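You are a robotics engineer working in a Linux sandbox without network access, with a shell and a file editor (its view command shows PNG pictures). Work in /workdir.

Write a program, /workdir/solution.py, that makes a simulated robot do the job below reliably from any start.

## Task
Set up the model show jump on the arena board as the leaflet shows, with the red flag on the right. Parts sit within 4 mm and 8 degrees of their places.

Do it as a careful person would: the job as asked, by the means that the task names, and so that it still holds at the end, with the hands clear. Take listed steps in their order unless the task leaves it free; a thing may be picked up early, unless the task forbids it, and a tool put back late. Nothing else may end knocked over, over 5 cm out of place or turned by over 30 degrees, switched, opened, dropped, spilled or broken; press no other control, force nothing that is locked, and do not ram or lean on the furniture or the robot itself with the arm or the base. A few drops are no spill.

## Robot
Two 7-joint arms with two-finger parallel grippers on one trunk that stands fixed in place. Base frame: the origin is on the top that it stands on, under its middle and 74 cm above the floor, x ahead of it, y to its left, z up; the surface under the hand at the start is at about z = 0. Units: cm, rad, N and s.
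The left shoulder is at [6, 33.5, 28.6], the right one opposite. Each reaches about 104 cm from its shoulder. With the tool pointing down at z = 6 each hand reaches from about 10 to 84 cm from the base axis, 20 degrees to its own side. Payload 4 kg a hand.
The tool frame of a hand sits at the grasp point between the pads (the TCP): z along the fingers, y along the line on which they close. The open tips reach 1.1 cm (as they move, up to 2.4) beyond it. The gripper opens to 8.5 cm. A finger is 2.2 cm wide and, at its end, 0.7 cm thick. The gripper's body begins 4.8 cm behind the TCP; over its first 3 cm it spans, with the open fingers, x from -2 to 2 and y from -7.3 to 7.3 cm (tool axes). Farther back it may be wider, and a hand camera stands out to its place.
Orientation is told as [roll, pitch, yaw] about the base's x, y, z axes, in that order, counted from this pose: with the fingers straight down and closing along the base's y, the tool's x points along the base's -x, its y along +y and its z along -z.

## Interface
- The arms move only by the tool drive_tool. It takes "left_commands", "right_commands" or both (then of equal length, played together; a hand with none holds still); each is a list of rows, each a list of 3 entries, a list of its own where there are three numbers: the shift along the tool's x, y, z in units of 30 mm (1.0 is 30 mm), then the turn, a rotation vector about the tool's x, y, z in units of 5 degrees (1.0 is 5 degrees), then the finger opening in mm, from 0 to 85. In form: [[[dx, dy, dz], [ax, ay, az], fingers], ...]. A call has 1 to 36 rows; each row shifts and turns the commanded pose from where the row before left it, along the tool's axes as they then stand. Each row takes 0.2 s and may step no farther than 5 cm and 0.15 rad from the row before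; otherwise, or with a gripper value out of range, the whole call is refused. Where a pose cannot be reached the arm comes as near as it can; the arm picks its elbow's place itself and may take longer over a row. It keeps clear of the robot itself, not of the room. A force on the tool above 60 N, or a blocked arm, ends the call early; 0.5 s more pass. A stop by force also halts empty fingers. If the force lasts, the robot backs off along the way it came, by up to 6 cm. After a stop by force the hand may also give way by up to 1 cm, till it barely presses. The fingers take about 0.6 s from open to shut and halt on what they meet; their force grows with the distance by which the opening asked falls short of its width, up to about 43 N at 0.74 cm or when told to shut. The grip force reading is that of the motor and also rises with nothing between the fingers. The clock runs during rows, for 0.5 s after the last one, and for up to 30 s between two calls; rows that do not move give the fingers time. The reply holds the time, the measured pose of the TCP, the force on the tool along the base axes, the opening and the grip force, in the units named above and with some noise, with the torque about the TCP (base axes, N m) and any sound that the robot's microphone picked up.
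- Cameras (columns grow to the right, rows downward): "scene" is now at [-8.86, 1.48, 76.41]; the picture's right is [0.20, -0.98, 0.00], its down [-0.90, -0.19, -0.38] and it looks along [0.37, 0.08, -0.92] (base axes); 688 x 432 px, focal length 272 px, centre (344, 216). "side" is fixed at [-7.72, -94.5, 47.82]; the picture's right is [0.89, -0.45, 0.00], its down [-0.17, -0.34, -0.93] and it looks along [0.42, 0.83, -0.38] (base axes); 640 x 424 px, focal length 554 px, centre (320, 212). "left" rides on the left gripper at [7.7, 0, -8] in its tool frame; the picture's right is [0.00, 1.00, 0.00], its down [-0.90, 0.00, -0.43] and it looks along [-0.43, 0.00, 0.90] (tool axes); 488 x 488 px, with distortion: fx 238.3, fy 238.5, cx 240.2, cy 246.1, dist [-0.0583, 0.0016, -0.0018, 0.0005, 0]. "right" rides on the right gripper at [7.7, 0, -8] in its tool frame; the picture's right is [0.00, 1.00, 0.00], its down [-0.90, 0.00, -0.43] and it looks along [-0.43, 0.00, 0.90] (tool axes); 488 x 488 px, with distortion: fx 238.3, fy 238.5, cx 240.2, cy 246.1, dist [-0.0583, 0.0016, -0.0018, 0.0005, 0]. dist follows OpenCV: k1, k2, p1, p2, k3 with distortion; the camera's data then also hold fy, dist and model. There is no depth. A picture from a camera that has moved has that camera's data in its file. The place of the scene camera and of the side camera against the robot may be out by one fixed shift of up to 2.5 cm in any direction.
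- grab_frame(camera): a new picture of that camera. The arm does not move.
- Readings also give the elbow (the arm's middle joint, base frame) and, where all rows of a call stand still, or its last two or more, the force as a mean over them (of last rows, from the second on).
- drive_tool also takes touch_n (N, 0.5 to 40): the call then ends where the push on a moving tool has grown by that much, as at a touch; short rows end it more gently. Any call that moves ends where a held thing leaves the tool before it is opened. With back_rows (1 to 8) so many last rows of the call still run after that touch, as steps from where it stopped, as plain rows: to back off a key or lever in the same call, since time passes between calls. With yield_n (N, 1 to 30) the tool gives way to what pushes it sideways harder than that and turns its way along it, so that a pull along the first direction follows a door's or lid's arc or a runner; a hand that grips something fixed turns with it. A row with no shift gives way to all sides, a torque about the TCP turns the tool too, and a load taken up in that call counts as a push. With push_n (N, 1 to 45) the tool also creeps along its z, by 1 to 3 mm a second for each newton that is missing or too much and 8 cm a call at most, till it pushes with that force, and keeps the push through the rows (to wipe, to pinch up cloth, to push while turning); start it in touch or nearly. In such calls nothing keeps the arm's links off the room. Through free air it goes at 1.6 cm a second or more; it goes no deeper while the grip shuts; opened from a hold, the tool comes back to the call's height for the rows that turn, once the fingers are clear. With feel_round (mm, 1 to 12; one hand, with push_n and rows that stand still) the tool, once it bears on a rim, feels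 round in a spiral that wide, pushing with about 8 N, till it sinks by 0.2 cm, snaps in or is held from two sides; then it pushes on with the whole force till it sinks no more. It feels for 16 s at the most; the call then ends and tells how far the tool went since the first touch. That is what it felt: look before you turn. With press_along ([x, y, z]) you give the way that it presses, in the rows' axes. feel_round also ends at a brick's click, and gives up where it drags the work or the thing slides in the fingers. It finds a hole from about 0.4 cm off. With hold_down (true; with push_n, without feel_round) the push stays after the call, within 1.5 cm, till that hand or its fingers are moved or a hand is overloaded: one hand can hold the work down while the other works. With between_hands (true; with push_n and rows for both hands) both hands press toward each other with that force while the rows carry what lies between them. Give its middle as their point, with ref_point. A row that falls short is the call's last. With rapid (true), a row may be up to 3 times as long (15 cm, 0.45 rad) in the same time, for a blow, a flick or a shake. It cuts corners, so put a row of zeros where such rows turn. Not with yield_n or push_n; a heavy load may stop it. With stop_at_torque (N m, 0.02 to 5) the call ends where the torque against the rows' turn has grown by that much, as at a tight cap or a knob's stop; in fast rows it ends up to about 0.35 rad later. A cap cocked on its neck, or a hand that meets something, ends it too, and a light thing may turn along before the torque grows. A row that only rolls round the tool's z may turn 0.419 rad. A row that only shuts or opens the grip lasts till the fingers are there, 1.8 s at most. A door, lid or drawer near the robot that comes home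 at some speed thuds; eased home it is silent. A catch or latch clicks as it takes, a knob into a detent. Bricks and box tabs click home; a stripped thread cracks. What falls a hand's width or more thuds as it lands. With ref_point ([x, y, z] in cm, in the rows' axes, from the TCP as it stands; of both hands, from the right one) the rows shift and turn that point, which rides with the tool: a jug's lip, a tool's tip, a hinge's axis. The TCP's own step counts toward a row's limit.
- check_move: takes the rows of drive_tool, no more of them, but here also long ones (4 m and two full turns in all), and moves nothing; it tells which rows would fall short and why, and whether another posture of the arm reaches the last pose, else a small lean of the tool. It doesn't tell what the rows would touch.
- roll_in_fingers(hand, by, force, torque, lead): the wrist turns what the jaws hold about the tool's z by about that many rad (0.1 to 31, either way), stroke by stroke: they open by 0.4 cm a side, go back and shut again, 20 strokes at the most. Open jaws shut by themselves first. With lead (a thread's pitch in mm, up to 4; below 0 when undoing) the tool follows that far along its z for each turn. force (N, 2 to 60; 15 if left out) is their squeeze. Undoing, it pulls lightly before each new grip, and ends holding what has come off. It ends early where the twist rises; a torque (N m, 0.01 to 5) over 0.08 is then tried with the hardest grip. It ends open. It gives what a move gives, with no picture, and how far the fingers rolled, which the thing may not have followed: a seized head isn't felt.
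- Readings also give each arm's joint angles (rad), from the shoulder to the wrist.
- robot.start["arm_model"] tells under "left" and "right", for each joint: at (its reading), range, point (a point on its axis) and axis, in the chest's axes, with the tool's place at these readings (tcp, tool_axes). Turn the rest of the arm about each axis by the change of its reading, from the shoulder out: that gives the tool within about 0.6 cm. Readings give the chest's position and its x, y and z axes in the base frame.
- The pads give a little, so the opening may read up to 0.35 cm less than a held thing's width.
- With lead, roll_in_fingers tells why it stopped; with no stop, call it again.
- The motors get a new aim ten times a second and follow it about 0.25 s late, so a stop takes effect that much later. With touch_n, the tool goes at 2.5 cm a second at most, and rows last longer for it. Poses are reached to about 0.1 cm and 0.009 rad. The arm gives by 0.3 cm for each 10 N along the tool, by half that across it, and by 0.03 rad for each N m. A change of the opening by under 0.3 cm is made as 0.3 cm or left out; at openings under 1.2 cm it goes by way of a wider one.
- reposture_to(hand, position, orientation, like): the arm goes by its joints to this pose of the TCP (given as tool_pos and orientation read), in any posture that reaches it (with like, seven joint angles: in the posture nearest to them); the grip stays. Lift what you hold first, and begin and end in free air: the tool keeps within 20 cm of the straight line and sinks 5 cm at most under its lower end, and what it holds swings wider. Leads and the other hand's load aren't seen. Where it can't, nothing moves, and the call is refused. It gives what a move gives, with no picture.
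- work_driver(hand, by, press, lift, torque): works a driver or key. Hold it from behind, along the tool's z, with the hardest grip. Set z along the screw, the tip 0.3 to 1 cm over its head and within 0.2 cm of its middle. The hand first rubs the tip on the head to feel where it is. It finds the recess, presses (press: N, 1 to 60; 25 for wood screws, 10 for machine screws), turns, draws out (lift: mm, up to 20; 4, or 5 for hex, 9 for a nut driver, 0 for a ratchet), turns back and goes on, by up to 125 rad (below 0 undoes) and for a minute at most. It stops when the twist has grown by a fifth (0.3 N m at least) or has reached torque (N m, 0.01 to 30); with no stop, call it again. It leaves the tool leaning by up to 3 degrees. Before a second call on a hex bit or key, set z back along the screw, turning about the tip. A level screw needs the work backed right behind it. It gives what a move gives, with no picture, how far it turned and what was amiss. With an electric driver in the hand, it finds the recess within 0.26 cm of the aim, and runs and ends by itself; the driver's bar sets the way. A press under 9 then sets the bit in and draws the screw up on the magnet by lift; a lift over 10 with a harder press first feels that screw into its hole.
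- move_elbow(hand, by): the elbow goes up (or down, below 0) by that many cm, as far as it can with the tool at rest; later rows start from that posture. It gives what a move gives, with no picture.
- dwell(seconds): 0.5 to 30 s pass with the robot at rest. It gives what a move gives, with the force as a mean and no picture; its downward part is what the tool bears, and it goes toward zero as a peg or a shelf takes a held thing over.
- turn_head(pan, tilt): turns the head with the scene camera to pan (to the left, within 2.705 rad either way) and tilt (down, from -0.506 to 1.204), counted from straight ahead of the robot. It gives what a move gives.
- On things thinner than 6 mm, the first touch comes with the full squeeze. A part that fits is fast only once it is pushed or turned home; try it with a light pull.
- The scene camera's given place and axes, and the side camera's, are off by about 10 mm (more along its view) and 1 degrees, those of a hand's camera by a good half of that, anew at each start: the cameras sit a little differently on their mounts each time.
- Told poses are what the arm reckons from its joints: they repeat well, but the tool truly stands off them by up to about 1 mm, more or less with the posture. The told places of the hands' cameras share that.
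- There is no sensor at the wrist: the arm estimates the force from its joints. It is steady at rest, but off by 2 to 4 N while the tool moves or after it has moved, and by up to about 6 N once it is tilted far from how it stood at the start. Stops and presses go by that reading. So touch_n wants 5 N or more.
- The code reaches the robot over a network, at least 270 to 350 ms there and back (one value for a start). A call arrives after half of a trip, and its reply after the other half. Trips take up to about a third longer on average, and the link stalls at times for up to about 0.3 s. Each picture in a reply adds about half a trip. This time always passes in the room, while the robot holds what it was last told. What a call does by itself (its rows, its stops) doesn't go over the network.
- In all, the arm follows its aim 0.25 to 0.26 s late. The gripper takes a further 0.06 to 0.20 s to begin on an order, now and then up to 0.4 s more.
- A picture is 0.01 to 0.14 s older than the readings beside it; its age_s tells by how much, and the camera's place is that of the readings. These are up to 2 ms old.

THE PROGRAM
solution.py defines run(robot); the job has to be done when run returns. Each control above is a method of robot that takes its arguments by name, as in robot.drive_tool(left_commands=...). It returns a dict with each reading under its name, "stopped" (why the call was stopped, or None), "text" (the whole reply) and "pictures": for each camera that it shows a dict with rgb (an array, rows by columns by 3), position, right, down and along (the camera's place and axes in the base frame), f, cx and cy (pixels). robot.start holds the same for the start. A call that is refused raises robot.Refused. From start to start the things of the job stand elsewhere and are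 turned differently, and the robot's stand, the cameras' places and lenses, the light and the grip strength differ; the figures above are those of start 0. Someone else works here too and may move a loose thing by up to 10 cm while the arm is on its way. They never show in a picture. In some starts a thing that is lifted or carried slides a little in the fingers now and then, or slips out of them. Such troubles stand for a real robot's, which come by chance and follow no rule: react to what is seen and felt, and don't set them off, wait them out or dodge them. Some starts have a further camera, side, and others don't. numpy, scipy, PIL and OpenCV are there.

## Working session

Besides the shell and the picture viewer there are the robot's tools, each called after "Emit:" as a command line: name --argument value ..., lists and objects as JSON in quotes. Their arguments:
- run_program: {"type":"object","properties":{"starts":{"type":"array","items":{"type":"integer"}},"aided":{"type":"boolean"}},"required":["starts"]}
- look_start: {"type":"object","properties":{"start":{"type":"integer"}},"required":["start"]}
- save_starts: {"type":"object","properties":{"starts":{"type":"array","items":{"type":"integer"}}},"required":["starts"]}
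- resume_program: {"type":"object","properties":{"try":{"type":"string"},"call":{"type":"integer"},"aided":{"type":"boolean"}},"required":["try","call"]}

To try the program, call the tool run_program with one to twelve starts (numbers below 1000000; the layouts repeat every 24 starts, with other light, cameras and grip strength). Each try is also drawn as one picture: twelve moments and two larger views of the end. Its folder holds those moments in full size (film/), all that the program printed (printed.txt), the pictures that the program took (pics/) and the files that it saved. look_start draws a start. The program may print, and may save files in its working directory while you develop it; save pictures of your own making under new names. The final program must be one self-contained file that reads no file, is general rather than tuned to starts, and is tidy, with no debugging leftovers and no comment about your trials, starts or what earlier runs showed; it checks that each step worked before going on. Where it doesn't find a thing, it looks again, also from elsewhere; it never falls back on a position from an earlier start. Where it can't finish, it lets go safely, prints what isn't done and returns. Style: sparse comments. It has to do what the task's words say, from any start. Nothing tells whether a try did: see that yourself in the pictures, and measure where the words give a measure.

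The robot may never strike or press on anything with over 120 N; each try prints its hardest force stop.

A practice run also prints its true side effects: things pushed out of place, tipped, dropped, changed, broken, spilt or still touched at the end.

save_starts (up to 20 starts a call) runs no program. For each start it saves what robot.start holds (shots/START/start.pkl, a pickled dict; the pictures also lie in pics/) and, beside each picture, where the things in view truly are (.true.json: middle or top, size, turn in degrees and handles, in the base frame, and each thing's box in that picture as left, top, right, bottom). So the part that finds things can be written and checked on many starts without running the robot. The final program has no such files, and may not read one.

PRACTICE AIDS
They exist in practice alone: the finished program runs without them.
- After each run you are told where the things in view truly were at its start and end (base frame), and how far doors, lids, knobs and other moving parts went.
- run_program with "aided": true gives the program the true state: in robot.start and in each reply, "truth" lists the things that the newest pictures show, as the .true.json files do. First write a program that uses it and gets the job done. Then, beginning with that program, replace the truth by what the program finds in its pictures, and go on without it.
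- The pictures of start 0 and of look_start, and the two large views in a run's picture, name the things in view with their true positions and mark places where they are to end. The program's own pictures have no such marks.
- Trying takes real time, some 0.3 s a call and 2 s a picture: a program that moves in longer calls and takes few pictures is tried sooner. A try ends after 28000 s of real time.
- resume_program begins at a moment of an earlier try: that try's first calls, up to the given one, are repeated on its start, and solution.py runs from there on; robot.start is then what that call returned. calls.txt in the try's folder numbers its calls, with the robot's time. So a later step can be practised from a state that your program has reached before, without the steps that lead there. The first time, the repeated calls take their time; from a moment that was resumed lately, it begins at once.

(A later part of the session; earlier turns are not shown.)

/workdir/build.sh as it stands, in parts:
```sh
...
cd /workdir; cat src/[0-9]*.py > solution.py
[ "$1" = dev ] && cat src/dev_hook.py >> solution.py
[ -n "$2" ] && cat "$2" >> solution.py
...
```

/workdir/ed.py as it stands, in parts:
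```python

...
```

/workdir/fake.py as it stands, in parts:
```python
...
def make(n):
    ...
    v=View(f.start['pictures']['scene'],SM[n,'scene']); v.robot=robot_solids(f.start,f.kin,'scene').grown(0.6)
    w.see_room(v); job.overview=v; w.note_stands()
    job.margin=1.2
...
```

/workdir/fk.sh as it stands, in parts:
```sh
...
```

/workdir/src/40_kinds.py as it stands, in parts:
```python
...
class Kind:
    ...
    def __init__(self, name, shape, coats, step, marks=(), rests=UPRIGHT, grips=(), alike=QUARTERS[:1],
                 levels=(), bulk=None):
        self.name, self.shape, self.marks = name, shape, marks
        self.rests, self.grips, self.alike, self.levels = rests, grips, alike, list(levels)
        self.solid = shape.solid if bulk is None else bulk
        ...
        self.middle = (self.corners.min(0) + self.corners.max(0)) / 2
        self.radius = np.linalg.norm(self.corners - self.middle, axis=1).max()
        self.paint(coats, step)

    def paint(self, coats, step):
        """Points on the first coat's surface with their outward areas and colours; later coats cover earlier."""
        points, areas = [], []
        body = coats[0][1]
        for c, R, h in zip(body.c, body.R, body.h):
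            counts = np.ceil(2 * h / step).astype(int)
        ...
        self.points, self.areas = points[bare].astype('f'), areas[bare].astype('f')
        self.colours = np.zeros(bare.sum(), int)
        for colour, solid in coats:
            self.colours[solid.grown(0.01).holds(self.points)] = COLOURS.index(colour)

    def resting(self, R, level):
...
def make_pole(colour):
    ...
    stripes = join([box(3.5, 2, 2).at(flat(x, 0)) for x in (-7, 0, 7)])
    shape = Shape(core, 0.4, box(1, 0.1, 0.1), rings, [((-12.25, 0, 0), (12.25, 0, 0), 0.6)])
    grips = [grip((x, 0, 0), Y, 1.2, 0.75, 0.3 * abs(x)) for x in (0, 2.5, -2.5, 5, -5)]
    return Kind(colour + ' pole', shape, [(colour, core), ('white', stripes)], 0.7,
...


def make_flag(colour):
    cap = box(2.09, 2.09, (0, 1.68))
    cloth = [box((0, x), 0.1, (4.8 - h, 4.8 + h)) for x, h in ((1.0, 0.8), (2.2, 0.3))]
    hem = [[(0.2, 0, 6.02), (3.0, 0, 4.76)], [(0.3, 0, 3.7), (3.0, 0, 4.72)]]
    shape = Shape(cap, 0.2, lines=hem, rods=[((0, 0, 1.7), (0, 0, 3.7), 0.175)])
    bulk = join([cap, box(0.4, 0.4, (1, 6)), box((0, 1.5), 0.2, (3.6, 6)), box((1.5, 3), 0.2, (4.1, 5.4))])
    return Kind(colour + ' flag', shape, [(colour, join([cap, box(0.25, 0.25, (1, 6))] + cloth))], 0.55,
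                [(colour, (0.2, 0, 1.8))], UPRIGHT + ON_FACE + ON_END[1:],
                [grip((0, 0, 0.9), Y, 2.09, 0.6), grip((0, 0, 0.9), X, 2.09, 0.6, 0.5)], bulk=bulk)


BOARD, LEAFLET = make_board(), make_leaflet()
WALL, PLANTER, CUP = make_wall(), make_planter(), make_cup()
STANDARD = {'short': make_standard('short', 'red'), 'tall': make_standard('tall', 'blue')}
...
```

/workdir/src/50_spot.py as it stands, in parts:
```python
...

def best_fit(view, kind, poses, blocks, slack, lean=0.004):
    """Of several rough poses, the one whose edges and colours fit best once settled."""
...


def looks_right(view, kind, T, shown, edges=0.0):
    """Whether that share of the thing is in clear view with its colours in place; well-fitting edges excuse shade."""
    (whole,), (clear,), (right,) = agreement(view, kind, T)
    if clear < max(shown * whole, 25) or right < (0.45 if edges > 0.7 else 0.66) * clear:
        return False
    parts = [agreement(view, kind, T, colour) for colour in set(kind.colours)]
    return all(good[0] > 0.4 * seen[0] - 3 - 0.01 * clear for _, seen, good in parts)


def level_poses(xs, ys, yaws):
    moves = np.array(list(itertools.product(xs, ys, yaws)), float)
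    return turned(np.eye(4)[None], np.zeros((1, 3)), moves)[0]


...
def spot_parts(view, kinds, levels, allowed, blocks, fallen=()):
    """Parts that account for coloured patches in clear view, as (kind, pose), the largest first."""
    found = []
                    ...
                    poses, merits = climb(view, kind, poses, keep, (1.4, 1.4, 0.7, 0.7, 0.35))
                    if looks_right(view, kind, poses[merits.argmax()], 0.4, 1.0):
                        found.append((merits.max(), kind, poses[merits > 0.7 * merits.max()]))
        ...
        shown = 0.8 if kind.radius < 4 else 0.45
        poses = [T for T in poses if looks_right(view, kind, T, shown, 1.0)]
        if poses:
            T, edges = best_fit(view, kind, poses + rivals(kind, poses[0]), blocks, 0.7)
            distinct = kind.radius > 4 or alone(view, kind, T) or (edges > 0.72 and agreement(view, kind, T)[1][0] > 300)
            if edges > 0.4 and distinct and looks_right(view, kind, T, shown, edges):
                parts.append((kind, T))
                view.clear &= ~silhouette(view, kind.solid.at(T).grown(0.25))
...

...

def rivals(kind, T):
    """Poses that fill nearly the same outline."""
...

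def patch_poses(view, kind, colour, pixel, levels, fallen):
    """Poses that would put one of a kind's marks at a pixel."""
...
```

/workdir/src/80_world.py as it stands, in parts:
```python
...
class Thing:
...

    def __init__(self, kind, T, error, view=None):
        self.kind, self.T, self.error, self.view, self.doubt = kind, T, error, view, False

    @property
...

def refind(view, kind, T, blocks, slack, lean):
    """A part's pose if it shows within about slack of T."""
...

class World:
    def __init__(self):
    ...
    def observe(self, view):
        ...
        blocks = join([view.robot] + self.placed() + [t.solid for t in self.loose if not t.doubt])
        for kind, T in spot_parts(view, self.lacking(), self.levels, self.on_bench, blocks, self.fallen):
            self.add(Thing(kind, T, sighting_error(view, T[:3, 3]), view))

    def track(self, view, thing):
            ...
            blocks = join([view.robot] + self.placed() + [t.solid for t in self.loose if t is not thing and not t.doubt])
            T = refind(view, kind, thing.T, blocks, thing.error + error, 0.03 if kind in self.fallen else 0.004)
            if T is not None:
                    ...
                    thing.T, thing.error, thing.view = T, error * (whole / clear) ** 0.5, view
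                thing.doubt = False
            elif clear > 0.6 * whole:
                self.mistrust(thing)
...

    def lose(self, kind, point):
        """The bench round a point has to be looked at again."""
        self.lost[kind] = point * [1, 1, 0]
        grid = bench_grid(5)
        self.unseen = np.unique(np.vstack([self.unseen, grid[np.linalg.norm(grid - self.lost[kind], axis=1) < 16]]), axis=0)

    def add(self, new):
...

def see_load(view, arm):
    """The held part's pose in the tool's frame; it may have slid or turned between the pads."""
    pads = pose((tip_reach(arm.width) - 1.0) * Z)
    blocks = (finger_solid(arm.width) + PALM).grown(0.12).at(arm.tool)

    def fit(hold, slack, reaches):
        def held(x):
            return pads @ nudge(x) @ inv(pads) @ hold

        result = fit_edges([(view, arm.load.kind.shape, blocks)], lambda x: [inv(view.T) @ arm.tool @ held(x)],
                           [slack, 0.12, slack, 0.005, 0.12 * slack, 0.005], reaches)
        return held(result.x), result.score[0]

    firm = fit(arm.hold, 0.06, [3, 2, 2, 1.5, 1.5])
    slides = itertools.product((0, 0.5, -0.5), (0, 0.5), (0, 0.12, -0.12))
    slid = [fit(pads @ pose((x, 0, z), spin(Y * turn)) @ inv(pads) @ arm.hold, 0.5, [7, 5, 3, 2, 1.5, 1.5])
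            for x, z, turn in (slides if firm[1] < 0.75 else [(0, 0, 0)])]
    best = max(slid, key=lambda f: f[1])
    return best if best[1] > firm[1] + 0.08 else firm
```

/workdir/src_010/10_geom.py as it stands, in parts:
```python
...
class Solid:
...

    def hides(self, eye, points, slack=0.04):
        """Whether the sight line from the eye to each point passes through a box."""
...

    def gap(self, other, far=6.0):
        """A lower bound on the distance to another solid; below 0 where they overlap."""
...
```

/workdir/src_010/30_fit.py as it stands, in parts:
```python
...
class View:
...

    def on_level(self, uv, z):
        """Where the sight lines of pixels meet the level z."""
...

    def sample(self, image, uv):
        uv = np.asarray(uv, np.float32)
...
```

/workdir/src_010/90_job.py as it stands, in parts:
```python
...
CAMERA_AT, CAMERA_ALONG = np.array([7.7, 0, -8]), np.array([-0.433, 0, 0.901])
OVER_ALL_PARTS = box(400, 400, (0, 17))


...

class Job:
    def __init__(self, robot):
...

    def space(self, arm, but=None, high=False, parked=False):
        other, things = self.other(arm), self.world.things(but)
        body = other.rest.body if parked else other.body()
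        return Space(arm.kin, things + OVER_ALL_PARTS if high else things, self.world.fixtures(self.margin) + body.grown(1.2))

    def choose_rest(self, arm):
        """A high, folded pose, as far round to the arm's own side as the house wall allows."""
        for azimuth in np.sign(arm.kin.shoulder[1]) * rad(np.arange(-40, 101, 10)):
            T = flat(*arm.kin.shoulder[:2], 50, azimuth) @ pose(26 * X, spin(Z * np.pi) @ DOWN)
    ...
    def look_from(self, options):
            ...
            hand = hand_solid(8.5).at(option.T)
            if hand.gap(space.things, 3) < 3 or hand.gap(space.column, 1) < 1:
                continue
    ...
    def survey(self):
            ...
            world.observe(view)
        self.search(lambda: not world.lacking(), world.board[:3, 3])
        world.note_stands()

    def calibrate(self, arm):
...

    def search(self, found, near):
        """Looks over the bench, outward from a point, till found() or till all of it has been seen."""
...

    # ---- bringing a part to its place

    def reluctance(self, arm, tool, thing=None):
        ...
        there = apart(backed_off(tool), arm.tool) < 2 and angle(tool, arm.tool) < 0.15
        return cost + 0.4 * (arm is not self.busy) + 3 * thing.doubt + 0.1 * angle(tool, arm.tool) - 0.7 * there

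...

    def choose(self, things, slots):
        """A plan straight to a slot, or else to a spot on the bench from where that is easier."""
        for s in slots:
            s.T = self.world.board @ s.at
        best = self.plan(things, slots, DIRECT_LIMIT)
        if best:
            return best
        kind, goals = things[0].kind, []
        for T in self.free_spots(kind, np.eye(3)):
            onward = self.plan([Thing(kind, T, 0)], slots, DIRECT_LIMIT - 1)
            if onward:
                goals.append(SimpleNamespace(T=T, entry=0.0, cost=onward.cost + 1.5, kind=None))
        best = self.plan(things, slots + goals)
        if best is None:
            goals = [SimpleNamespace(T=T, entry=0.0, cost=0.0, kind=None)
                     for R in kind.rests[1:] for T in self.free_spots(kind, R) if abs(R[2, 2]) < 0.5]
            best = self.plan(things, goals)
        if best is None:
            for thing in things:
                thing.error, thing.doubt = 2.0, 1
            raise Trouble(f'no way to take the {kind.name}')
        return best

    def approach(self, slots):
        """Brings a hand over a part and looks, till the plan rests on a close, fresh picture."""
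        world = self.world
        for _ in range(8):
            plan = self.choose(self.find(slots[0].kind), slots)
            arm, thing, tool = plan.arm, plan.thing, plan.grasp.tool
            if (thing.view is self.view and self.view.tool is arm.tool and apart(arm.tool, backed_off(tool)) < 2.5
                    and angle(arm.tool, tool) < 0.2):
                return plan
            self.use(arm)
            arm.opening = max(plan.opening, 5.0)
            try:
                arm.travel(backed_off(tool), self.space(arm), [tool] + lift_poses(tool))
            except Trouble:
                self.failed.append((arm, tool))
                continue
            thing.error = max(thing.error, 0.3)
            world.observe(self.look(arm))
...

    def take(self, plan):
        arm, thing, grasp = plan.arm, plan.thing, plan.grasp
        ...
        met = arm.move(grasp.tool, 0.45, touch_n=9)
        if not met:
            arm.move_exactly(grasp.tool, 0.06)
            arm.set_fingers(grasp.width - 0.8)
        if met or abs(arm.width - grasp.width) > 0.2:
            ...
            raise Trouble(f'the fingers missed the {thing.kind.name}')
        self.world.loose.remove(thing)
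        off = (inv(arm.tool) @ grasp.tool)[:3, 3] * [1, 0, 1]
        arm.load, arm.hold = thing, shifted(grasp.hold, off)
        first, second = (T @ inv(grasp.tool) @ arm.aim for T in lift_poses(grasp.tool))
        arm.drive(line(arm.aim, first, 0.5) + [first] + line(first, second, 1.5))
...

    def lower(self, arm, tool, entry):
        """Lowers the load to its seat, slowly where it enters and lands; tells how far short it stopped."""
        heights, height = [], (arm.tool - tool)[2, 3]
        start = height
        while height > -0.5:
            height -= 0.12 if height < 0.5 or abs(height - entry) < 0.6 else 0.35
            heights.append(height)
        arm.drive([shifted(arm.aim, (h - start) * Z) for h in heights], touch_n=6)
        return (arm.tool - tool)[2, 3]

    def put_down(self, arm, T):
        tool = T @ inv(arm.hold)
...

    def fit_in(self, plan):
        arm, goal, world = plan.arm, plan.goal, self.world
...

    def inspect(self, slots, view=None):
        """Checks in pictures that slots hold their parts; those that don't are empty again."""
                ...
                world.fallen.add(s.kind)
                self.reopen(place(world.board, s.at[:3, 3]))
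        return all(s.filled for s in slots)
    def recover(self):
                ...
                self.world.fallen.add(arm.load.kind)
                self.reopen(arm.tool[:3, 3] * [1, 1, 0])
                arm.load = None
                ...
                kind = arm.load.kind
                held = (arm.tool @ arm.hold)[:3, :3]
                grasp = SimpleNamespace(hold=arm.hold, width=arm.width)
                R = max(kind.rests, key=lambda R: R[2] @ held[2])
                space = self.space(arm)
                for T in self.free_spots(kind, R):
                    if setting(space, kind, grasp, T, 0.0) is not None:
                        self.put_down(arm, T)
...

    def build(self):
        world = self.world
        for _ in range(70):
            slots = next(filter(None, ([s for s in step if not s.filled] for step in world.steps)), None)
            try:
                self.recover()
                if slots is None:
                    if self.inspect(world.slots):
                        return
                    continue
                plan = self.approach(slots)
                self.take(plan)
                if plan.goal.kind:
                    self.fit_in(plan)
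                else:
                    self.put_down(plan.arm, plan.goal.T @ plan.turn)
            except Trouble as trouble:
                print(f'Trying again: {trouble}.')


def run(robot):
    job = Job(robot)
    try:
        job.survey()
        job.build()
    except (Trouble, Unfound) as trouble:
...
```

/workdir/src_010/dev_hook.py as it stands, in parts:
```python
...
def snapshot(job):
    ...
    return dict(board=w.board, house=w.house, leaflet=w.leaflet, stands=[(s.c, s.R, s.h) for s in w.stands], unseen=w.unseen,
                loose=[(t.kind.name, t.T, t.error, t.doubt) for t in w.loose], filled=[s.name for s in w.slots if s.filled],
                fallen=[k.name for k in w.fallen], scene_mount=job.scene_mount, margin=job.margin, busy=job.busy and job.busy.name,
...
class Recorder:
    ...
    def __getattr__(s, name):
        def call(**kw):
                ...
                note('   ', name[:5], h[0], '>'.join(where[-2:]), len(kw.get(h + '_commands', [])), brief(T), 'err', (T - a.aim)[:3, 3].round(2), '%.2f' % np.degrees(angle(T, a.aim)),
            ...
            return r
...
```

View /workdir/v/a.png

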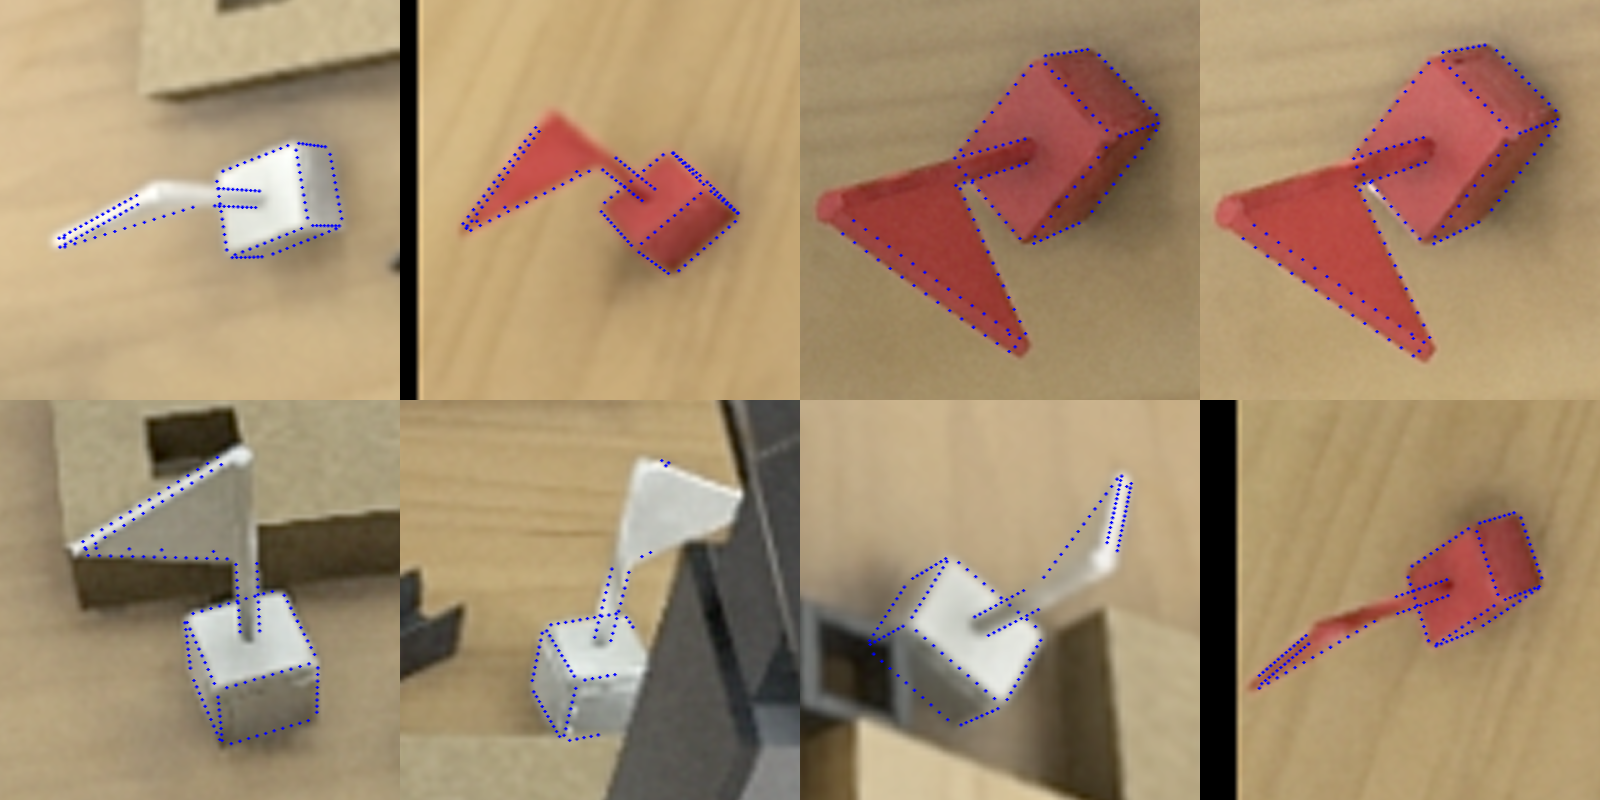

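```bash
cd /workdir && export OMP_NUM_THREADS=1 && python - <<'E'
from ed import *
cut('10',"    def hides(","    def gap(",'''    def crossings(self, eye, points):
        """For the line from the eye to each point: the shares of it at which it enters each slab and leaves each box."""
        start = self.local(eye[None])
        way = self.local(points) - start
        way[np.abs(way) < 1e-9] = 1e-9
        a, b = (-self.h - start) / way, (self.h - start) / way
        return np.minimum(a, b), np.maximum(a, b).min(2)

    def hides(self, eye, points, slack=0.04):
        """Whether the sight line from the eye to each point passes through a box."""
        enter, leave = self.crossings(eye, points)
        depth = np.minimum(leave, 1) - np.maximum(enter.max(2), 0)
        return (depth * np.linalg.norm(points - eye, axis=1)[:, None] > slack).any(1)

    def cast(self, eye, ways):
        """For rays from the eye: whether each hits, where, and the normal there."""
        enter, leave = self.crossings(eye, eye + ways)
        depth = np.where(enter.max(2) < leave, enter.max(2), 1e6)
        rays, first = np.arange(len(ways)), depth.argmin(1)
        depth = depth[rays, first]
        return depth < 1e6, eye + depth[:, None] * ways, self.R[first, :, enter[rays, first].argmax(1)]

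''')
cut('30',"    def on_level(","    def sample(",'''    def rays(self, uv):
        K = np.array([[self.f[0], 0, self.centre[0]], [0, self.f[1], self.centre[1]], [0, 0, 1]])
        xy = cv2.undistortPoints(np.reshape(uv, (-1, 1, 2)).astype(float), K, self.dist)[:, 0]
        return np.column_stack([xy, np.ones(len(xy))]) @ self.T[:3, :3].T

    def on_level(self, uv, z):
        """Where the sight lines of pixels meet the level z."""
        way = self.rays(uv)
        return self.eye + way * (z - self.eye[2]) / np.minimum(way[:, 2:], -1e-3)

''')
cut('40',"def make_flag(","BOARD, LEAFLET =",'''def make_flag(colour):
    cap = box(2.08, 2.08, (0, 1.69))
    hems = np.array([[(0.2, 0, 5.98), (3.0, 0, 4.88)], [(0.2, 0, 3.85), (3.0, 0, 4.88)]])
    cloth = [box((0, x), 0.18, (3.78 + 0.37 * x, 6.06 - 0.39 * x)) for x in (0.6, 1.2, 1.8, 2.4)]
    cloth += [beam(*(hem - inward * Z), 0.26, 0.19) for hem, inward in zip(hems, (0.14, -0.14))]
    solid = join([cap, box(0.28, 0.28, (1, 6))] + cloth)
    shape = Shape(solid, 0.2, cap, np.vstack([hems + 0.1 * Y, hems - 0.1 * Y]), [((0, 0, 1.7), (0, 0, 3.8), 0.19)])
    bulk = join([cap, box(0.4, 0.4, (1, 6)), box((0, 1.5), 0.2, (3.7, 6)), box((1.5, 3), 0.2, (4.3, 5.5))])
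    return Kind(colour + ' flag', shape, [(colour, solid)], 0.55, [(colour, (0.2, 0, 1.8))], UPRIGHT + ON_FACE + ON_END[1:],
                [grip((0, 0, 0.9), Y, 2.09, 0.6), grip((0, 0, 0.9), X, 2.09, 0.6, 0.5)], bulk=bulk)


''')
sub('40',"""    shape = Shape(core, 0.4, box(1, 0.1, 0.1), rings, [((-12.25, 0, 0), (12.25, 0, 0), 0.6)])
""","""    round_ = drum(0.56, 24.5).at(pose(R=ON_END[0]))
    shape = Shape(round_, 0.4, box(1, 0.1, 0.1), rings, [((-12.25, 0, 0), (12.25, 0, 0), 0.6)])
""")
sub('40',"        self.name, self.shape, self.marks = name, shape, marks\n","        self.name, self.shape, self.coats, self.marks = name, shape, coats, marks\n")
sub('40',"""        self.colours = np.zeros(bare.sum(), int)
        for colour, solid in coats:
            self.colours[solid.grown(0.01).holds(self.points)] = COLOURS.index(colour)
""","""        self.colours = self.colour_of(self.points)

    def colour_of(self, points):
        colours = np.full(len(points), COLOURS.index(self.coats[0][0]))
        for colour, solid in self.coats[1:]:
            colours[solid.grown(0.01).holds(points)] = COLOURS.index(colour)
        return colours
""")
sub('40',"self.paint(coats, step)","self.paint(coats[0][1], step)")
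sub('40',"def paint(self, coats, step):","def paint(self, body, step):")
sub('40',"        body = coats[0][1]\n","")
cut('50',"def best_fit(","def looks_right",'''def misfits(view, kind, poses, clear):
    """How badly each pose explains the picture, if faces that look the same way have one shade; weighted by size."""
    uv = view.project(np.vstack([place(T, kind.corners) for T in poses]))
    low, high = np.clip(uv.min(0) - 4, 0, view.size - 9), np.clip(uv.max(0) + 4, 8, view.size - 1)
    step = max(np.sqrt((high - low).prod()) / (56 if kind.radius < 4 else 90), 0.4)
    grid = np.stack(np.meshgrid(*(np.arange(a, b, step) for a, b in zip(low, high))), -1)
    ways, faces = view.rays(grid), []
    for T in poses:
        hit, points, normals = kind.shape.solid.cast(place(inv(T), view.eye), ways @ T[:3, :3])
        faces.append((hit * (1 + np.abs(normals).argmax(1) + 3 * kind.colour_of(points))).reshape(grid.shape[:2]))
    used = cv2.dilate(np.any(faces, 0).astype(np.uint8), np.ones((2 * int(2.5 / step) + 1,) * 2)) > 0
    used &= view.sample(clear.astype('f'), grid) > 0.99
    if used.sum() < 40:
        return np.zeros(len(poses))
    shades, errors = np.log(view.sample(view.tone, grid)[used] + 10), []
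    for face in faces:
        A = np.column_stack([cv2.GaussianBlur((face == i).astype('f'), (0, 0), 0.9 / step)[used] for i in np.union1d(face, [0])])
        A = np.column_stack([A, A[:, :1] * (grid[used] - low) / (high - low)])
        rest = shades - A @ np.linalg.lstsq(A, shades, rcond=1e-3)[0]
        errors.append(np.sqrt((rest ** 2).sum(1) + 0.001).mean())
    return np.log(errors) * min(np.sqrt(used.sum() / 900) * step, 1.5)


def differs(A, B):
    return angle(A, B) > 0.8 or apart(A, B) > 3.5


def best_fit(view, kind, poses, blocks, slack, fallen, known=None):
    """The best of some rough poses and their rivals once settled, its edges' fit, and its lead over the rivals.

    The lead that a known thing has from earlier pictures counts for the poses that agree with it.
    """
    def costs():
        earlier = [known.lead * differs(T, known.T) if known else 0 for T, _ in fits]
        return misfits(view, kind, [T for T, _ in fits], view.clear) + earlier

    lean = 0.03 if fallen else 0.004
    fits = [settle(view, kind, T, blocks, slack, lean) for T in poses]
    fits += [settle(view, kind, T, blocks, 0.3, lean) for T in rivals(kind, fits[costs().argmin()][0], fallen)]
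    cost = costs()
    T, edges = fits[cost.argmin()]
    others = [c for c, (F, _) in zip(cost, fits) if all(differs(F, T @ S) for S in kind.alike)]
    return T, edges, min(min(others, default=np.inf) - cost.min(), 1.0)


''')
cut('50',"def rivals(","def patch_poses",'''def rivals(kind, T, fallen):
    """Poses that fill nearly the same outline."""
    if kind in POLE.values():
        return [T @ pose(x * X) for x in (-7, 7)]
    if kind in STANDARD.values() and T[2, 2] > 0.9:
        return [T @ flat(0, 0, 0, turn) for turn in rad([30, -30])]
    long = np.ptp(kind.corners, axis=0).argmax()
    pivot = pose(kind.middle * np.eye(3)[long])
    pivot[2, 3] = kind.middle[2]
    poses = [T]
    for R in Rotation.create_group('O').as_matrix():
        F = T @ pivot @ pose(R=R) @ inv(pivot)
        rests = any(rest[2] @ F[2, :3] > 0.9 for rest in (kind.rests if fallen else UPRIGHT))
        if abs(R[long, long]) > 0.9 and rests and all(angle(F, other @ S) > 0.1 for other in poses for S in kind.alike):
            poses.append(shifted(F, (place(T, kind.corners)[:, 2].min() - place(F, kind.corners)[:, 2].min()) * Z))
    return poses[1:]


''')
sub('50',"T, edges = best_fit(view, kind, poses + rivals(kind, poses[0]), blocks, 0.7)","T, edges, lead = best_fit(view, kind, poses, blocks, 0.7, kind in fallen)")
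sub('50',"parts.append((kind, T))","parts.append((kind, T, lead))")
sub('50',"as (kind, pose), the largest","as (kind, pose, lead), the largest")
cut('80',"def refind(","class World",'''def refind(view, thing, blocks, slack, fallen):
    """A part's pose and lead if it shows within about slack of where it was."""
    kind, T = thing.kind, thing.T
    steps = np.array([0, 1, -1, 2, -2]) * max(slack, 0.5)
    moves = np.array(list(itertools.product(steps, steps, steps / max(kind.radius, 2.5))))
    tried, merits = climb(view, kind, turned(T[None], thing.middle[None], moves)[0], 3, (0.7, 0.35, 0.2, 0.1))
    poses = [T] + list(tried[merits >= merits.max() - 0.2 * abs(merits.max())])
    T, edges, lead = best_fit(view, kind, poses, blocks, 0.5, fallen, thing)
    return (T, lead) if edges > 0.45 and looks_right(view, kind, T, 0.25, edges) else (None, 0)


''')
sub('80',"""    def __init__(self, kind, T, error, view=None):
        self.kind, self.T, self.error, self.view, self.doubt = kind, T, error, view, False
""","""    def __init__(self, kind, T, error, view=None, lead=1.0):
        self.kind, self.T, self.error, self.view, self.lead, self.doubt = kind, T, error, view, lead, False
""")
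sub('80',"""        for kind, T in spot_parts(view, self.lacking(), self.levels, self.on_bench, blocks, self.fallen):
            self.add(Thing(kind, T, sighting_error(view, T[:3, 3]), view))
""","""        for kind, T, lead in spot_parts(view, self.lacking(), self.levels, self.on_bench, blocks, self.fallen):
            self.add(Thing(kind, T, sighting_error(view, T[:3, 3]), view, lead))
""")
sub('80',"T = refind(view, kind, thing.T, blocks, thing.error + error, 0.03 if kind in self.fallen else 0.004)","T, lead = refind(view, thing, blocks, thing.error + error, kind in self.fallen)")
sub('80',"                thing.doubt = False\n            elif","                thing.doubt, thing.lead = False, lead\n            elif")
E
cat > t10.py <<'E'
from reg import *
def all_cases(runs=(10,)):
    for r in runs:
        for i,job,v,tr in cases(r): yield '%d/%d'%(r,i),job.world,v,tr
    SM=pickle.load(open('startmounts.pkl','rb'))
    for s in range(24):
        d,trs=load_start(s); kin=kin_of(d)
        for c in ('left','right'):
            if (s,c) not in SM: continue
            v=View(d['pictures'][c],SM[s,c]); v.robot=robot_solids(d,kin,c).grown(.3); v.slop=0
            yield 's%d%s'%(s,c[0]),World(),v,[(kind_of(t['name']),true_pose(t),t) for t in trs[c] if 'centre' in t and kind_of(t['name']) not in (None,BOARD)]
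if __name__=='__main__':
  R={}; t0=time.time()
  for name,w,v,tr in all_cases():
    w.prepare(v); c0=v.clear.copy()
    for k,T,t in tr:
        share,px=vis(v,w,k,T,tr)
        if share<.9 or px<80: continue
        v.clear=c0.copy()
        for kk,TT,tt in tr:
            if TT is not T: v.clear&=~silhouette(v,kk.solid.at(TT).grown(.25))
        F,lead=refind(v,Thing(k,T,.3,None,0.0),v.robot,.5,False)
        R.setdefault(k.name.split()[-1],[]).append((px,name,-9 if F is None else lead*(-1 if differs(F,T) else 1),0 if F is None else apart(F,T),0 if F is None else (F-T)[2,3]))
  for k in R:
    a=np.array([(r[0],)+r[2:] for r in R[k]]); print(k,len(a),'lead pct',np.percentile(a[:,1],[5,25,50]).round(2),'off pct',np.percentile(a[:,2],[50,90,100]).round(2),'z',a[a[:,0]>1000,3].mean().round(2))
    for r in sorted(R[k]):
        if r[2]<0.05 or r[3]>.7: print('   %5d %s lead %.2f off %.2f z %.2f'%r)
  print(time.time()-t0)
E
python t10.py
```

```text
standard 106 lead pct [1. 1. 1.] off pct [0.12 0.33 1.93] z 0.01
     511 s7l lead -9.00 off 0.00 z 0.00
    1540 s10r lead 1.00 off 1.93 z 0.01
    2959 s13l lead 1.00 off 0.75 z 0.00
cup 162 lead pct [0.15 0.28 0.36] off pct [0.09 0.42 2.02] z -0.02
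     315 10/68 lead -9.00 off 0.00 z 0.00
     501 10/61 lead 0.44 off 0.87 z 0.00
     557 s11r lead -0.04 off 2.02 z -0.01
     693 10/43 lead -9.00 off 0.00 z 0.00
pole 42 lead pct [0.28 0.43 0.56] off pct [0.1  0.3  1.13] z -0.02
    1640 s5l lead 0.42 off 1.12 z 0.03
    1961 s10l lead 0.45 off 1.13 z 0.03
    2786 s13l lead 0.41 off 0.84 z 0.04
planter 66 lead pct [1. 1. 1.] off pct [0.11 0.35 0.73] z -0.02
     891 s4l lead 1.00 off 0.73 z 0.01
flag 85 lead pct [0.06 0.18 0.34] off pct [0.08 0.32 0.84] z -0.0
     232 10/4 lead 0.05 off 0.02 z 0.00
     308 s16l lead -0.08 off 0.04 z -0.01
     564 s8l lead 0.28 off 0.84 z 0.01
     587 s7l lead -9.00 off 0.00 z 0.00
    1825 10/23 lead -9.00 off 0.00 z 0.00
wall 8 lead pct [1. 1. 1.] off pct [0.09 0.17 0.3 ] z -0.07
114.65188455581665
```

```bash
cd /workdir && export OMP_NUM_THREADS=1 && python - <<'E'
from ed import *
cut('50',"def looks_right(","def level_poses",'''def looks_right(view, kind, T, shown, edges=0.0):
    """Whether that share of the thing is in clear view with its colours in place; well-fitting edges excuse shade."""
    (whole,), (clear,), (right,) = agreement(view, kind, T)
    needed = np.interp(edges, (0.55, 0.8), (0.66, 0.28))
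    if clear < max(shown * whole, 25) or right < needed * clear:
        return False
    parts = [agreement(view, kind, T, colour) for colour in set(kind.colours)]
    return all(good[0] > min(needed, 0.4) * seen[0] - 3 - 0.01 * clear for _, seen, good in parts)


''')
sub('50',"poses[merits.argmax()], 0.4, 1.0)","poses[merits.argmax()], 0.4, 0.7)")
sub('50',"looks_right(view, kind, T, shown, 1.0)]","looks_right(view, kind, T, shown, 0.7)]")

cut('80',"def see_load(",None,'''def see_load(view, arm):
    """The held part's pose in the tool's frame, and its edges' fit; it may have slid or turned between the pads."""
    kind, pads = arm.load.kind, pose((tip_reach(arm.width) - 1.0) * Z)
    blocks = (finger_solid(arm.width) + PALM).grown(0.12).at(arm.tool)

    def fit(hold, slack, reaches):
        def held(x):
            return pads @ nudge(x) @ inv(pads) @ hold

        result = fit_edges([(view, kind.shape, blocks)], lambda x: [inv(view.T) @ arm.tool @ held(x)],
                           [slack, 0.12, slack, 0.005, 0.12 * slack, 0.005], reaches)
        return held(result.x), result.score[0]

    fits = [fit(arm.hold, 0.08, [4, 3, 2, 1.5, 1.5])]
    slides = itertools.product((0, 0.4, -0.4), (0, 0.4), (0, 0.14, -0.14))
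    fits += [fit(pads @ pose((x, 0, z), spin(Y * turn)) @ inv(pads) @ arm.hold, 0.5, [7, 5, 3, 2, 1.5, 1.5])
             for x, z, turn in (slides if fits[0][1] < 0.75 else [(0, 0, 0)])]
    costs = misfits(view, kind, [arm.tool @ hold for hold, _ in fits], ~silhouette(view, blocks))
    costs -= [score for _, score in fits]
    return fits[0] if costs[0] < costs.min() + 0.08 else fits[costs.argmin()]
''')

sub('90',"OVER_ALL_PARTS = box(400, 400, (0, 17))\n","")
cut('90',"    def space(","    def choose_rest",'''    def space(self, arm, but=None, high=False, parked=False):
        world, other = self.world, self.other(arm)
        body = other.rest.body if parked else other.body()
        unknown = [k for k in STANDARD.values() if k in world.lacking() and not (arm.load and arm.load.kind is k)]
        floor = OVER_ALL_PARTS if high or unknown else OVER_LOW_PARTS
        return Space(arm.kin, world.things(but), world.fixtures(self.margin) + body.grown(1.2), floor)

''')
sub('90',"if hand.gap(space.things, 3) < 3 or hand.gap(space.column, 1) < 1:","if lowest(hand) < OVER_ALL_PARTS + 1 or hand.gap(space.things, 3) < 3 or hand.gap(space.column, 1) < 1:")
sub('90',"""        self.search(lambda: not world.lacking(), world.board[:3, 3])
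        world.note_stands()
""","""        self.search(lambda: not world.lacking(), world.board[:3, 3])
""")
cut('90',"    def search(","    # ---- bringing",'''    def search(self, found, near, radius=np.inf):
        """Looks over the bench, outward from a point, till found() or till all of it has been seen."""
        world = self.world
        while not found():
            points = world.unseen[world.on_bench(world.unseen) & (np.linalg.norm(world.unseen - near, axis=1) < radius)]
            if not len(points):
                return False
            bare = colour_at(self.overview, points[:, None] + bench_grid(1, 3.6), 'wood').mean(1) > 0.97
            points = points[np.argsort(np.linalg.norm(points - near, axis=1) + 50 * bare * (radius == np.inf))]
            close = points[np.linalg.norm(points - points[0], axis=1) < 32]
            view = self.look_at((points[0] + close.mean(0)) / 2, close + 2 * Z)
            if view:
                world.observe(view)
            world.unseen = world.unseen[np.linalg.norm(world.unseen - points[0], axis=1) > (1 if view else 8)]
        return True

    def look_over_all(self):
        self.park(self.busy)
        self.overview = self.look()
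        self.world.observe(self.overview)

    def find(self, kind):
        """All the loose parts of a kind: a missing one is looked for where it was lost, then everywhere."""
        world = self.world

        def found():
            return kind not in world.lacking()

        near = world.lost.get(kind, world.board[:3, 3])
        for again in range(5):
            if again in (2, 4):
                self.look_over_all()
            if self.search(found, near, 18 if again < 2 else np.inf):
                return [t for t in world.loose if t.kind is kind and not t.doubt]
            world.fallen.add(kind)
            world.lose(kind, near, np.inf if again else 16)
        raise Unfound(f"a {kind.name} wasn't found")

''')
sub('80','''    def lose(self, kind, point):
        """The bench round a point has to be looked at again."""
        self.lost[kind] = point * [1, 1, 0]
        grid = bench_grid(5)
        self.unseen = np.unique(np.vstack([self.unseen, grid[np.linalg.norm(grid - self.lost[kind], axis=1) < 16]]), axis=0)
''','''    def lose(self, kind, point, radius=16):
        """The bench round a point has to be looked at again."""
        self.lost[kind] = point * [1, 1, 0]
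        grid = bench_grid(5)
        self.unseen = np.unique(np.vstack([self.unseen, grid[np.linalg.norm(grid - self.lost[kind], axis=1) < radius]]), axis=0)
''')
sub('90',"+ 3 * thing.doubt + 0.1","+ 0.1")
cut('90',"    def choose(","    def take(",'''    def choose(self, things, slots):
        """A plan straight to a slot; else to a spot on the bench from where that is easier; else to clear the way."""
        for s in slots:
            s.T = self.world.board @ s.at
        kind = things[0].kind
        best = self.plan(things, slots, DIRECT_LIMIT)
        if not best:
            onward = [(T, self.plan([Thing(kind, T, 0)], slots, DIRECT_LIMIT - 1)) for T in self.free_spots(kind, np.eye(3))]
            best = self.plan(things, slots + [spot(T, plan.cost + 1.5) for T, plan in onward if plan])
        if not best:
            best = self.plan(things, [spot(T) for R in kind.rests if abs(R[2, 2]) < 0.5 for T in self.free_spots(kind, R)])
        targets = join([t.solid for t in things] + [kind.solid.at(s.T) for s in slots])
        for other in sorted(self.world.loose, key=lambda t: t.solid.gap(targets)):
            if not best and other.solid.gap(targets) < 4 and other not in things and not other.doubt:
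                best = self.plan([other], [spot(T) for T in self.free_spots(other.kind, nearest_rest(other.kind, other.T))])
        if not best:
            for thing in things:
                self.world.mistrust(thing)
            raise Trouble(f'no way to take the {kind.name}')
        return best

    def approach(self, slots):
        """Brings a hand over a part and looks, till the plan rests on a close, fresh picture."""
        world = self.world
        for _ in range(10):
            plan = self.choose(self.find(slots[0].kind), slots)
            arm, thing, tool = plan.arm, plan.thing, plan.grasp.tool
            if (thing.view is self.view and self.view.tool is arm.tool and apart(arm.tool, backed_off(tool)) < 2.5
                    and angle(arm.tool, tool) < 0.2):
                if thing.lead > 0.2:
                    return plan
                world.observe(self.look_at(thing.middle, thing.middle[None]) or self.look(arm))
                continue
            self.use(arm)
            arm.opening = max(plan.opening, 5.0)
            try:
                arm.travel(backed_off(tool), self.space(arm), [tool] + lift_poses(tool))
            except Trouble:
                self.failed.append((arm, tool))
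                continue
            thing.error = max(thing.error, 0.3)
            world.observe(self.look(arm))
            if thing.view is not self.view and thing in world.loose:
                self.failed.append((arm, tool))
                world.mistrust(thing)
        raise Trouble(f"the {slots[0].kind.name} wasn't seen well enough to take")

''')
sub('90',"""        if not met:
            arm.move_exactly(grasp.tool, 0.06)
            arm.set_fingers""","""        if not met:
            arm.set_fingers""")
sub('90',"""        self.world.loose.remove(thing)
        off =""","""        self.world.loose.remove(thing)
        self.world.stands += thing.stand()
        off =""")
sub('90',"""        off = (inv(arm.tool) @ grasp.tool)[:3, 3] * [1, 0, 1]
        arm.load, arm.hold = thing, shifted(grasp.hold, off)
""","""        off = inv(arm.tool) @ grasp.tool
        arm.load, arm.hold = thing, pose(off[:3, 3] * [1, 0, 1], spin(rotvec(off[:3, :3]) * Y)) @ grasp.hold
""")
cut('90',"    def lower(","    def put_down",'''    def lower(self, arm, tool, entry):
        """Lowers the load till it touches, slowly where it enters and lands."""
        heights, height = [], (arm.tool - tool)[2, 3]
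        start = height
        while height > -0.6:
            height -= 0.12 if height < 0.5 or abs(height - entry) < 0.6 else 0.35
            heights.append(height)
        arm.drive([shifted(arm.aim, (h - start) * Z) for h in heights], touch_n=6)

''')
cut('90',"    def fit_in(","    def inspect(",'''    def standing_off(self, arm, at):
        """How far the load's foot is above its seat, and how far beside it."""
        foot = arm.load.kind.foot
        tool = self.sight_slot(arm, at)
        off = place(arm.tool @ arm.hold, foot) - place(tool @ arm.hold, foot)
        return off[:, 2].max(), np.linalg.norm(off[:, :2].mean(0))

    def fit_in(self, plan):
        arm, goal, world = plan.arm, plan.goal, self.world
        at = goal.at @ plan.turn
        tool = world.board @ at @ inv(arm.hold)
        for _ in range(3):
            arm.travel(shifted(tool, (goal.entry + 3) * Z), self.space(arm), [tool])
            before, tool = tool, self.sight_slot(arm, at)
            if apart(before, tool) < 1.5:
                break
        for attempt in range(4):
            arm.move(shifted(tool, (goal.entry + 3) * Z))
            arm.move(shifted(tool, (goal.entry + 0.9) * Z), 1.0)
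            tool = self.sight_slot(arm, at)
            arm.move_exactly(shifted(tool, (goal.entry + 0.5) * Z), place(arm.hold, goal.kind.foot))
            self.lower(arm, tool, goal.entry)
            above, beside = self.standing_off(arm, at)
            if above > 0.28 and attempt:
                arm.drive([arm.aim] * 2, push_n=10, feel_round=3, press_along=(-arm.aim[2, :3]).tolist())
                above, beside = self.standing_off(arm, at)
            if above < 0.28 and beside < 0.35:
                break
            arm.move(shifted(arm.aim, (goal.entry + 1 - above) * Z), 0.5)
            tool = self.sight_slot(arm, at)
        else:
            self.failed += [(arm, tool), (arm, plan.grasp.tool)]
            raise Trouble(f"{goal.name} didn't go home")
        self.let_go(arm)
        goal.filled = True
        self.inspect([goal], self.look(arm))

''')
sub('90',"self.reopen(place(world.board, s.at[:3, 3]))","world.lose(s.kind, place(world.board, s.at[:3, 3]))")
sub('90',"self.reopen(arm.tool[:3, 3] * [1, 1, 0])","self.world.lose(arm.load.kind, arm.tool[:3, 3])")
sub('90',"""                held = (arm.tool @ arm.hold)[:3, :3]
                grasp = SimpleNamespace(hold=arm.hold, width=arm.width)
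                R = max(kind.rests, key=lambda R: R[2] @ held[2])
                space = self.space(arm)
                for T in self.free_spots(kind, R):
""","""                grasp = SimpleNamespace(hold=arm.hold, width=arm.width)
                space = self.space(arm)
                for T in self.free_spots(kind, nearest_rest(kind, arm.tool @ arm.hold)):
""")
cut('90',"    def build(","def run(",'''    def build(self):
        world, troubles = self.world, 0
        for _ in range(80):
            slots = next(filter(None, ([s for s in step if not s.filled] for step in world.steps)), None)
            try:
                self.recover()
                if slots is None:
                    if self.inspect(world.slots):
                        return
                    continue
                plan = self.approach(slots)
                self.take(plan)
                if plan.goal.kind:
                    self.fit_in(plan)
                    troubles = 0
                else:
                    self.put_down(plan.arm, plan.goal.T @ plan.turn)
            except Trouble as trouble:
                troubles += 1
                if troubles > 8:
                    raise
                print(f'Trying again: {trouble}.')


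''')
sub('90',"class Job:",'''def spot(T, cost=0.0):
    """A place on the bare bench, as a goal."""
    return SimpleNamespace(kind=None, T=T, entry=0.0, cost=cost)


def nearest_rest(kind, T):
    return max(kind.rests, key=lambda R: R[2] @ T[2, :3])


class Job:''')
sub('40',"""        self.radius = np""","""        self.foot = self.corners[self.corners[:, 2] < self.corners[:, 2].min() + 0.01]
        self.radius = np""")
s=open('src/dev_hook.py').read()
s=s.replace("logged(Job, 'lower', lambda r, *a: 'short %.2f' % r)","logged(Job, 'standing_off', lambda r, *a: 'above %.2f beside %.2f' % r)")
s=s.replace("float(round(t.error, 2)), int(t.doubt))","float(round(t.error, 2)), 'DOUBT' if t.doubt else float(round(t.lead, 2)))")
s=s.replace("loose=[(t.kind.name, t.T, t.error, t.doubt) for t in w.loose]","loose=[(t.kind.name, t.T, t.error, t.doubt) for t in w.loose], leads=[t.lead for t in w.loose]")
s=s.replace("extra.replace('\\n', ' | ')[:1500])","' | '.join(l for l in extra.split('\\n') if not l.startswith(('left_', 'right_', 'chest', 'head', 'clock')))[:700])")
open('src/dev_hook.py','w').write(s)
s=open('fake.py').read().replace("; w.note_stands()",""); open('fake.py','w').write(s)
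E
./build.sh dev; sh fk.sh | cut -c1-260
```

```text
1985 solution.py
0 done sim 512 cpu 6 room 0.13 rest [  1. -59.] wall:l0 plan:r0* plan:r0* stan:l0* stan:l0 stan:l0 stan:l0 cup:l0 cup:r0* cup:r0 cup:r12 pole:r0 pole:r0 flag:r0 flag:r0
1 done sim 428 cpu 6 room 0.12 rest [  1. -59.] wall:r0 plan:r0 plan:r0 stan:l0 stan:l0 stan:l0 stan:l0 cup:l0 cup:l0* cup:l0 cup:l12 pole:l0 pole:l0 flag:l0 flag:l0
2 done sim 503 cpu 14 room 0.11 rest [ 30. -24.] wall:l0 plan:r0 plan:r12 stan:l0 stan:l45(c3.3) stan:l0 stan:l12 cup:l0* cup:l0 cup:l12* cup>STAGE:l24(c6.3)[7s] cup:l37 pole:l0 pole:l0 flag:l0 flag:l12
3 done sim 459 cpu 6 room 0.12 rest [  1. -59.] wall:l0 plan:l0 plan:r0 stan:l0* stan:l12 stan:l0 stan:l24 cup:l0 cup:l0 cup:r0 cup:r37 pole:l12 pole:l0 flag:l0 flag:l12*
4 done sim 465 cpu 6 room 0.10 rest [  1. -59.] wall:l12 plan:r0 plan:r0 stan:l0 stan:l0 stan:l0 stan:l0 cup:l0* cup:l0 cup:l0* cup:l45(c3.6) pole:l0 pole:l0* flag:l0 flag:l0
5 done sim 471 cpu 8 room 0.12 rest [  1. -59.] wall:l0 plan:l0 plan:l12 stan:l0 stan:l0 stan:l0 stan:l0 cup:l0 cup:l0 cup:l12 cup:l0 pole:l24 pole:l12 flag:r0* flag>STAGE:r37(c5.1) flag:l0
6 done sim 455 cpu 6 room 0.10 rest [  1. -59.] wall:l0 plan:l0 plan:l24 stan:l0 stan:l0 stan:l0 stan:l0 cup:l0 cup:l0* cup:r0 cup:r12 pole:l12 pole:l12 flag:r0* flag:r12
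7 done sim 477 cpu 6 room 0.11 rest [  1. -59.] wall:l0 plan:r0 plan:r24 stan:l0 stan:l0 stan:l0 stan:l0 cup:l0 cup:r0 cup:r0 cup:r12 pole:l24(c3.1) pole:l12 flag:l0 flag:l0
8 done sim 465 cpu 6 room 0.10 rest [  1. -59.] wall:r0 plan:r0 plan:r0 stan:l0* stan:l0 stan:l0 stan:l0 cup:l0 cup:r0 cup:r0 cup:r0 pole:l12 pole:l12 flag:r0* flag:l0*
9 done sim 447 cpu 6 room 0.10 rest [  1. -59.] wall:r0 plan:r0 plan:l0 stan:l0 stan:l0 stan:l0 stan:l0 cup:r0 cup:r0 cup:l12 cup:r37(c3.1) pole:r0 pole:r0 flag:r12 flag:r0
10 done sim 450 cpu 6 room 0.10 rest [  1. -59.] wall:l0 plan:r0* plan:r0 stan:l0 stan:l0 stan:l0 stan:l0 cup:l0* cup:l0 cup:l0 cup:l12 pole:l0 pole:l0 flag:l0 flag:l0*
11 done sim 467 cpu 6 room 0.11 rest [  1. -59.] wall:l0 plan:l0 plan:l0 stan:l0 stan:l0 stan:l0 stan:l0* cup:l0 cup:l0 cup:l0 cup:r0* pole:r24(c3.1) pole:l12* flag:l0 flag:r0
12 done sim 531 cpu 10 room 0.12 rest [  1. -59.] wall:l24 plan:l0* plan>STAGE:l37(c4.5) plan:r0* stan:l0 stan:l0* stan:l0 stan:l0 cup:l0 cup:l0 cup:r0 cup:r0* pole:l12* pole:l0 flag:r0 flag:r0
13 done sim 446 cpu 7 room 0.11 rest [  1. -59.] wall:r24 plan:r12 plan:r12 stan:r0 stan:r0 stan:r0 stan:r0 cup:r0 cup:r0 cup:l12 cup:r24 pole:r0 pole:r0 flag:r0 flag:r0*
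14 done sim 489 cpu 10 room 0.10 rest [  1. -59.] wall:l12 plan:l0 plan>STAGE:r24(c4.3) plan:l0 stan:l0 stan:l0 stan:l0 stan:l12 cup:l0* cup:l0 cup:l12 cup:l12(c3.8)* pole:l12 pole:l12 flag:l0* flag:l0
15 FAIL sim 387 cpu 11 room 0.11 rest [ 30. -24.] wall:l0 plan:l12 plan:r0* stan:l0 stan:l0 stan:l0 stan:l0 cup:l0 cup:l0 cup:r0* cup:r12 pole:l0 pole:l0 TROUBLE no way to take the red flag
16 done sim 507 cpu 11 room 0.11 rest [  1. -59.] wall:r12 plan:r0 plan:l0 stan:l0 stan:l0 stan:l0 stan:l0 cup:l0 cup:l0 cup:r0 cup:r0 pole:r12 pole:l12 flag:r0* flag>STAGE:r45(c6.8) flag:l0*
17 done sim 414 cpu 6 room 0.11 rest [  1. -59.] wall:l0 plan:l0 plan:l12(c3.0) stan:l0 stan:l0 stan:l0 stan:l0 cup:l0* cup:l0 cup:l0 cup:l0 pole:l12 pole:l0* flag:l0 flag:l0
18 done sim 476 cpu 7 room 0.09 rest [  1. -59.] wall:l0 plan:r0 plan:r0 stan:l0 stan:l37(c4.9)* stan:l0 stan:l24 cup:l0 cup:l0 cup:r0* cup:r24(c3.6) pole:l12 pole:l0 flag:l0 flag:l24*
19 done sim 476 cpu 6 room 0.10 rest [  1. -59.] wall:r0 plan:r0 plan:r12 stan:l0 stan:l12 stan:l0* stan:l24* cup:l0* cup:l0 cup:l12 cup:l37 pole:l0* pole:l0* flag:r12* flag:r0
20 done sim 464 cpu 10 room 0.10 rest [  1. -59.] wall:r0 plan:r0 plan:r0* stan:l0 stan:l12 stan:l0 stan:l12 cup:l0 cup:l0 cup:l12 cup>STAGE:l0(c4.1) cup:l24 pole:l0 pole:l12 flag:l12 flag:l0
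21 done sim 536 cpu 7 room 0.11 rest [  1. -59.] wall:l0 plan:l0 plan:r0 stan:l0 stan:l0* stan:l0* stan:l0 cup:l0* cup:r0* cup:r0 cup:l12 pole:r12 pole:r12 flag:r0 flag:r0
22 done sim 469 cpu 7 room 0.11 rest [  1. -59.] wall:l12 plan:r0 plan:r0 stan:l0 stan:l12 stan:l0 stan:l0 cup:l0 cup:l0 cup:l12 cup:r0 pole:l12 pole:l12 flag:r0 flag:l12
23 done sim 443 cpu 10 room 0.13 rest [ 30. -24.] wall:l0* plan:l0 plan:l24 stan:l0 stan:l0 stan:l0 stan:l12 cup:l0 cup:l0 cup:l0 cup:l37(c4.0) pole:l0 pole:l0 flag:l0* flag:l12*
```

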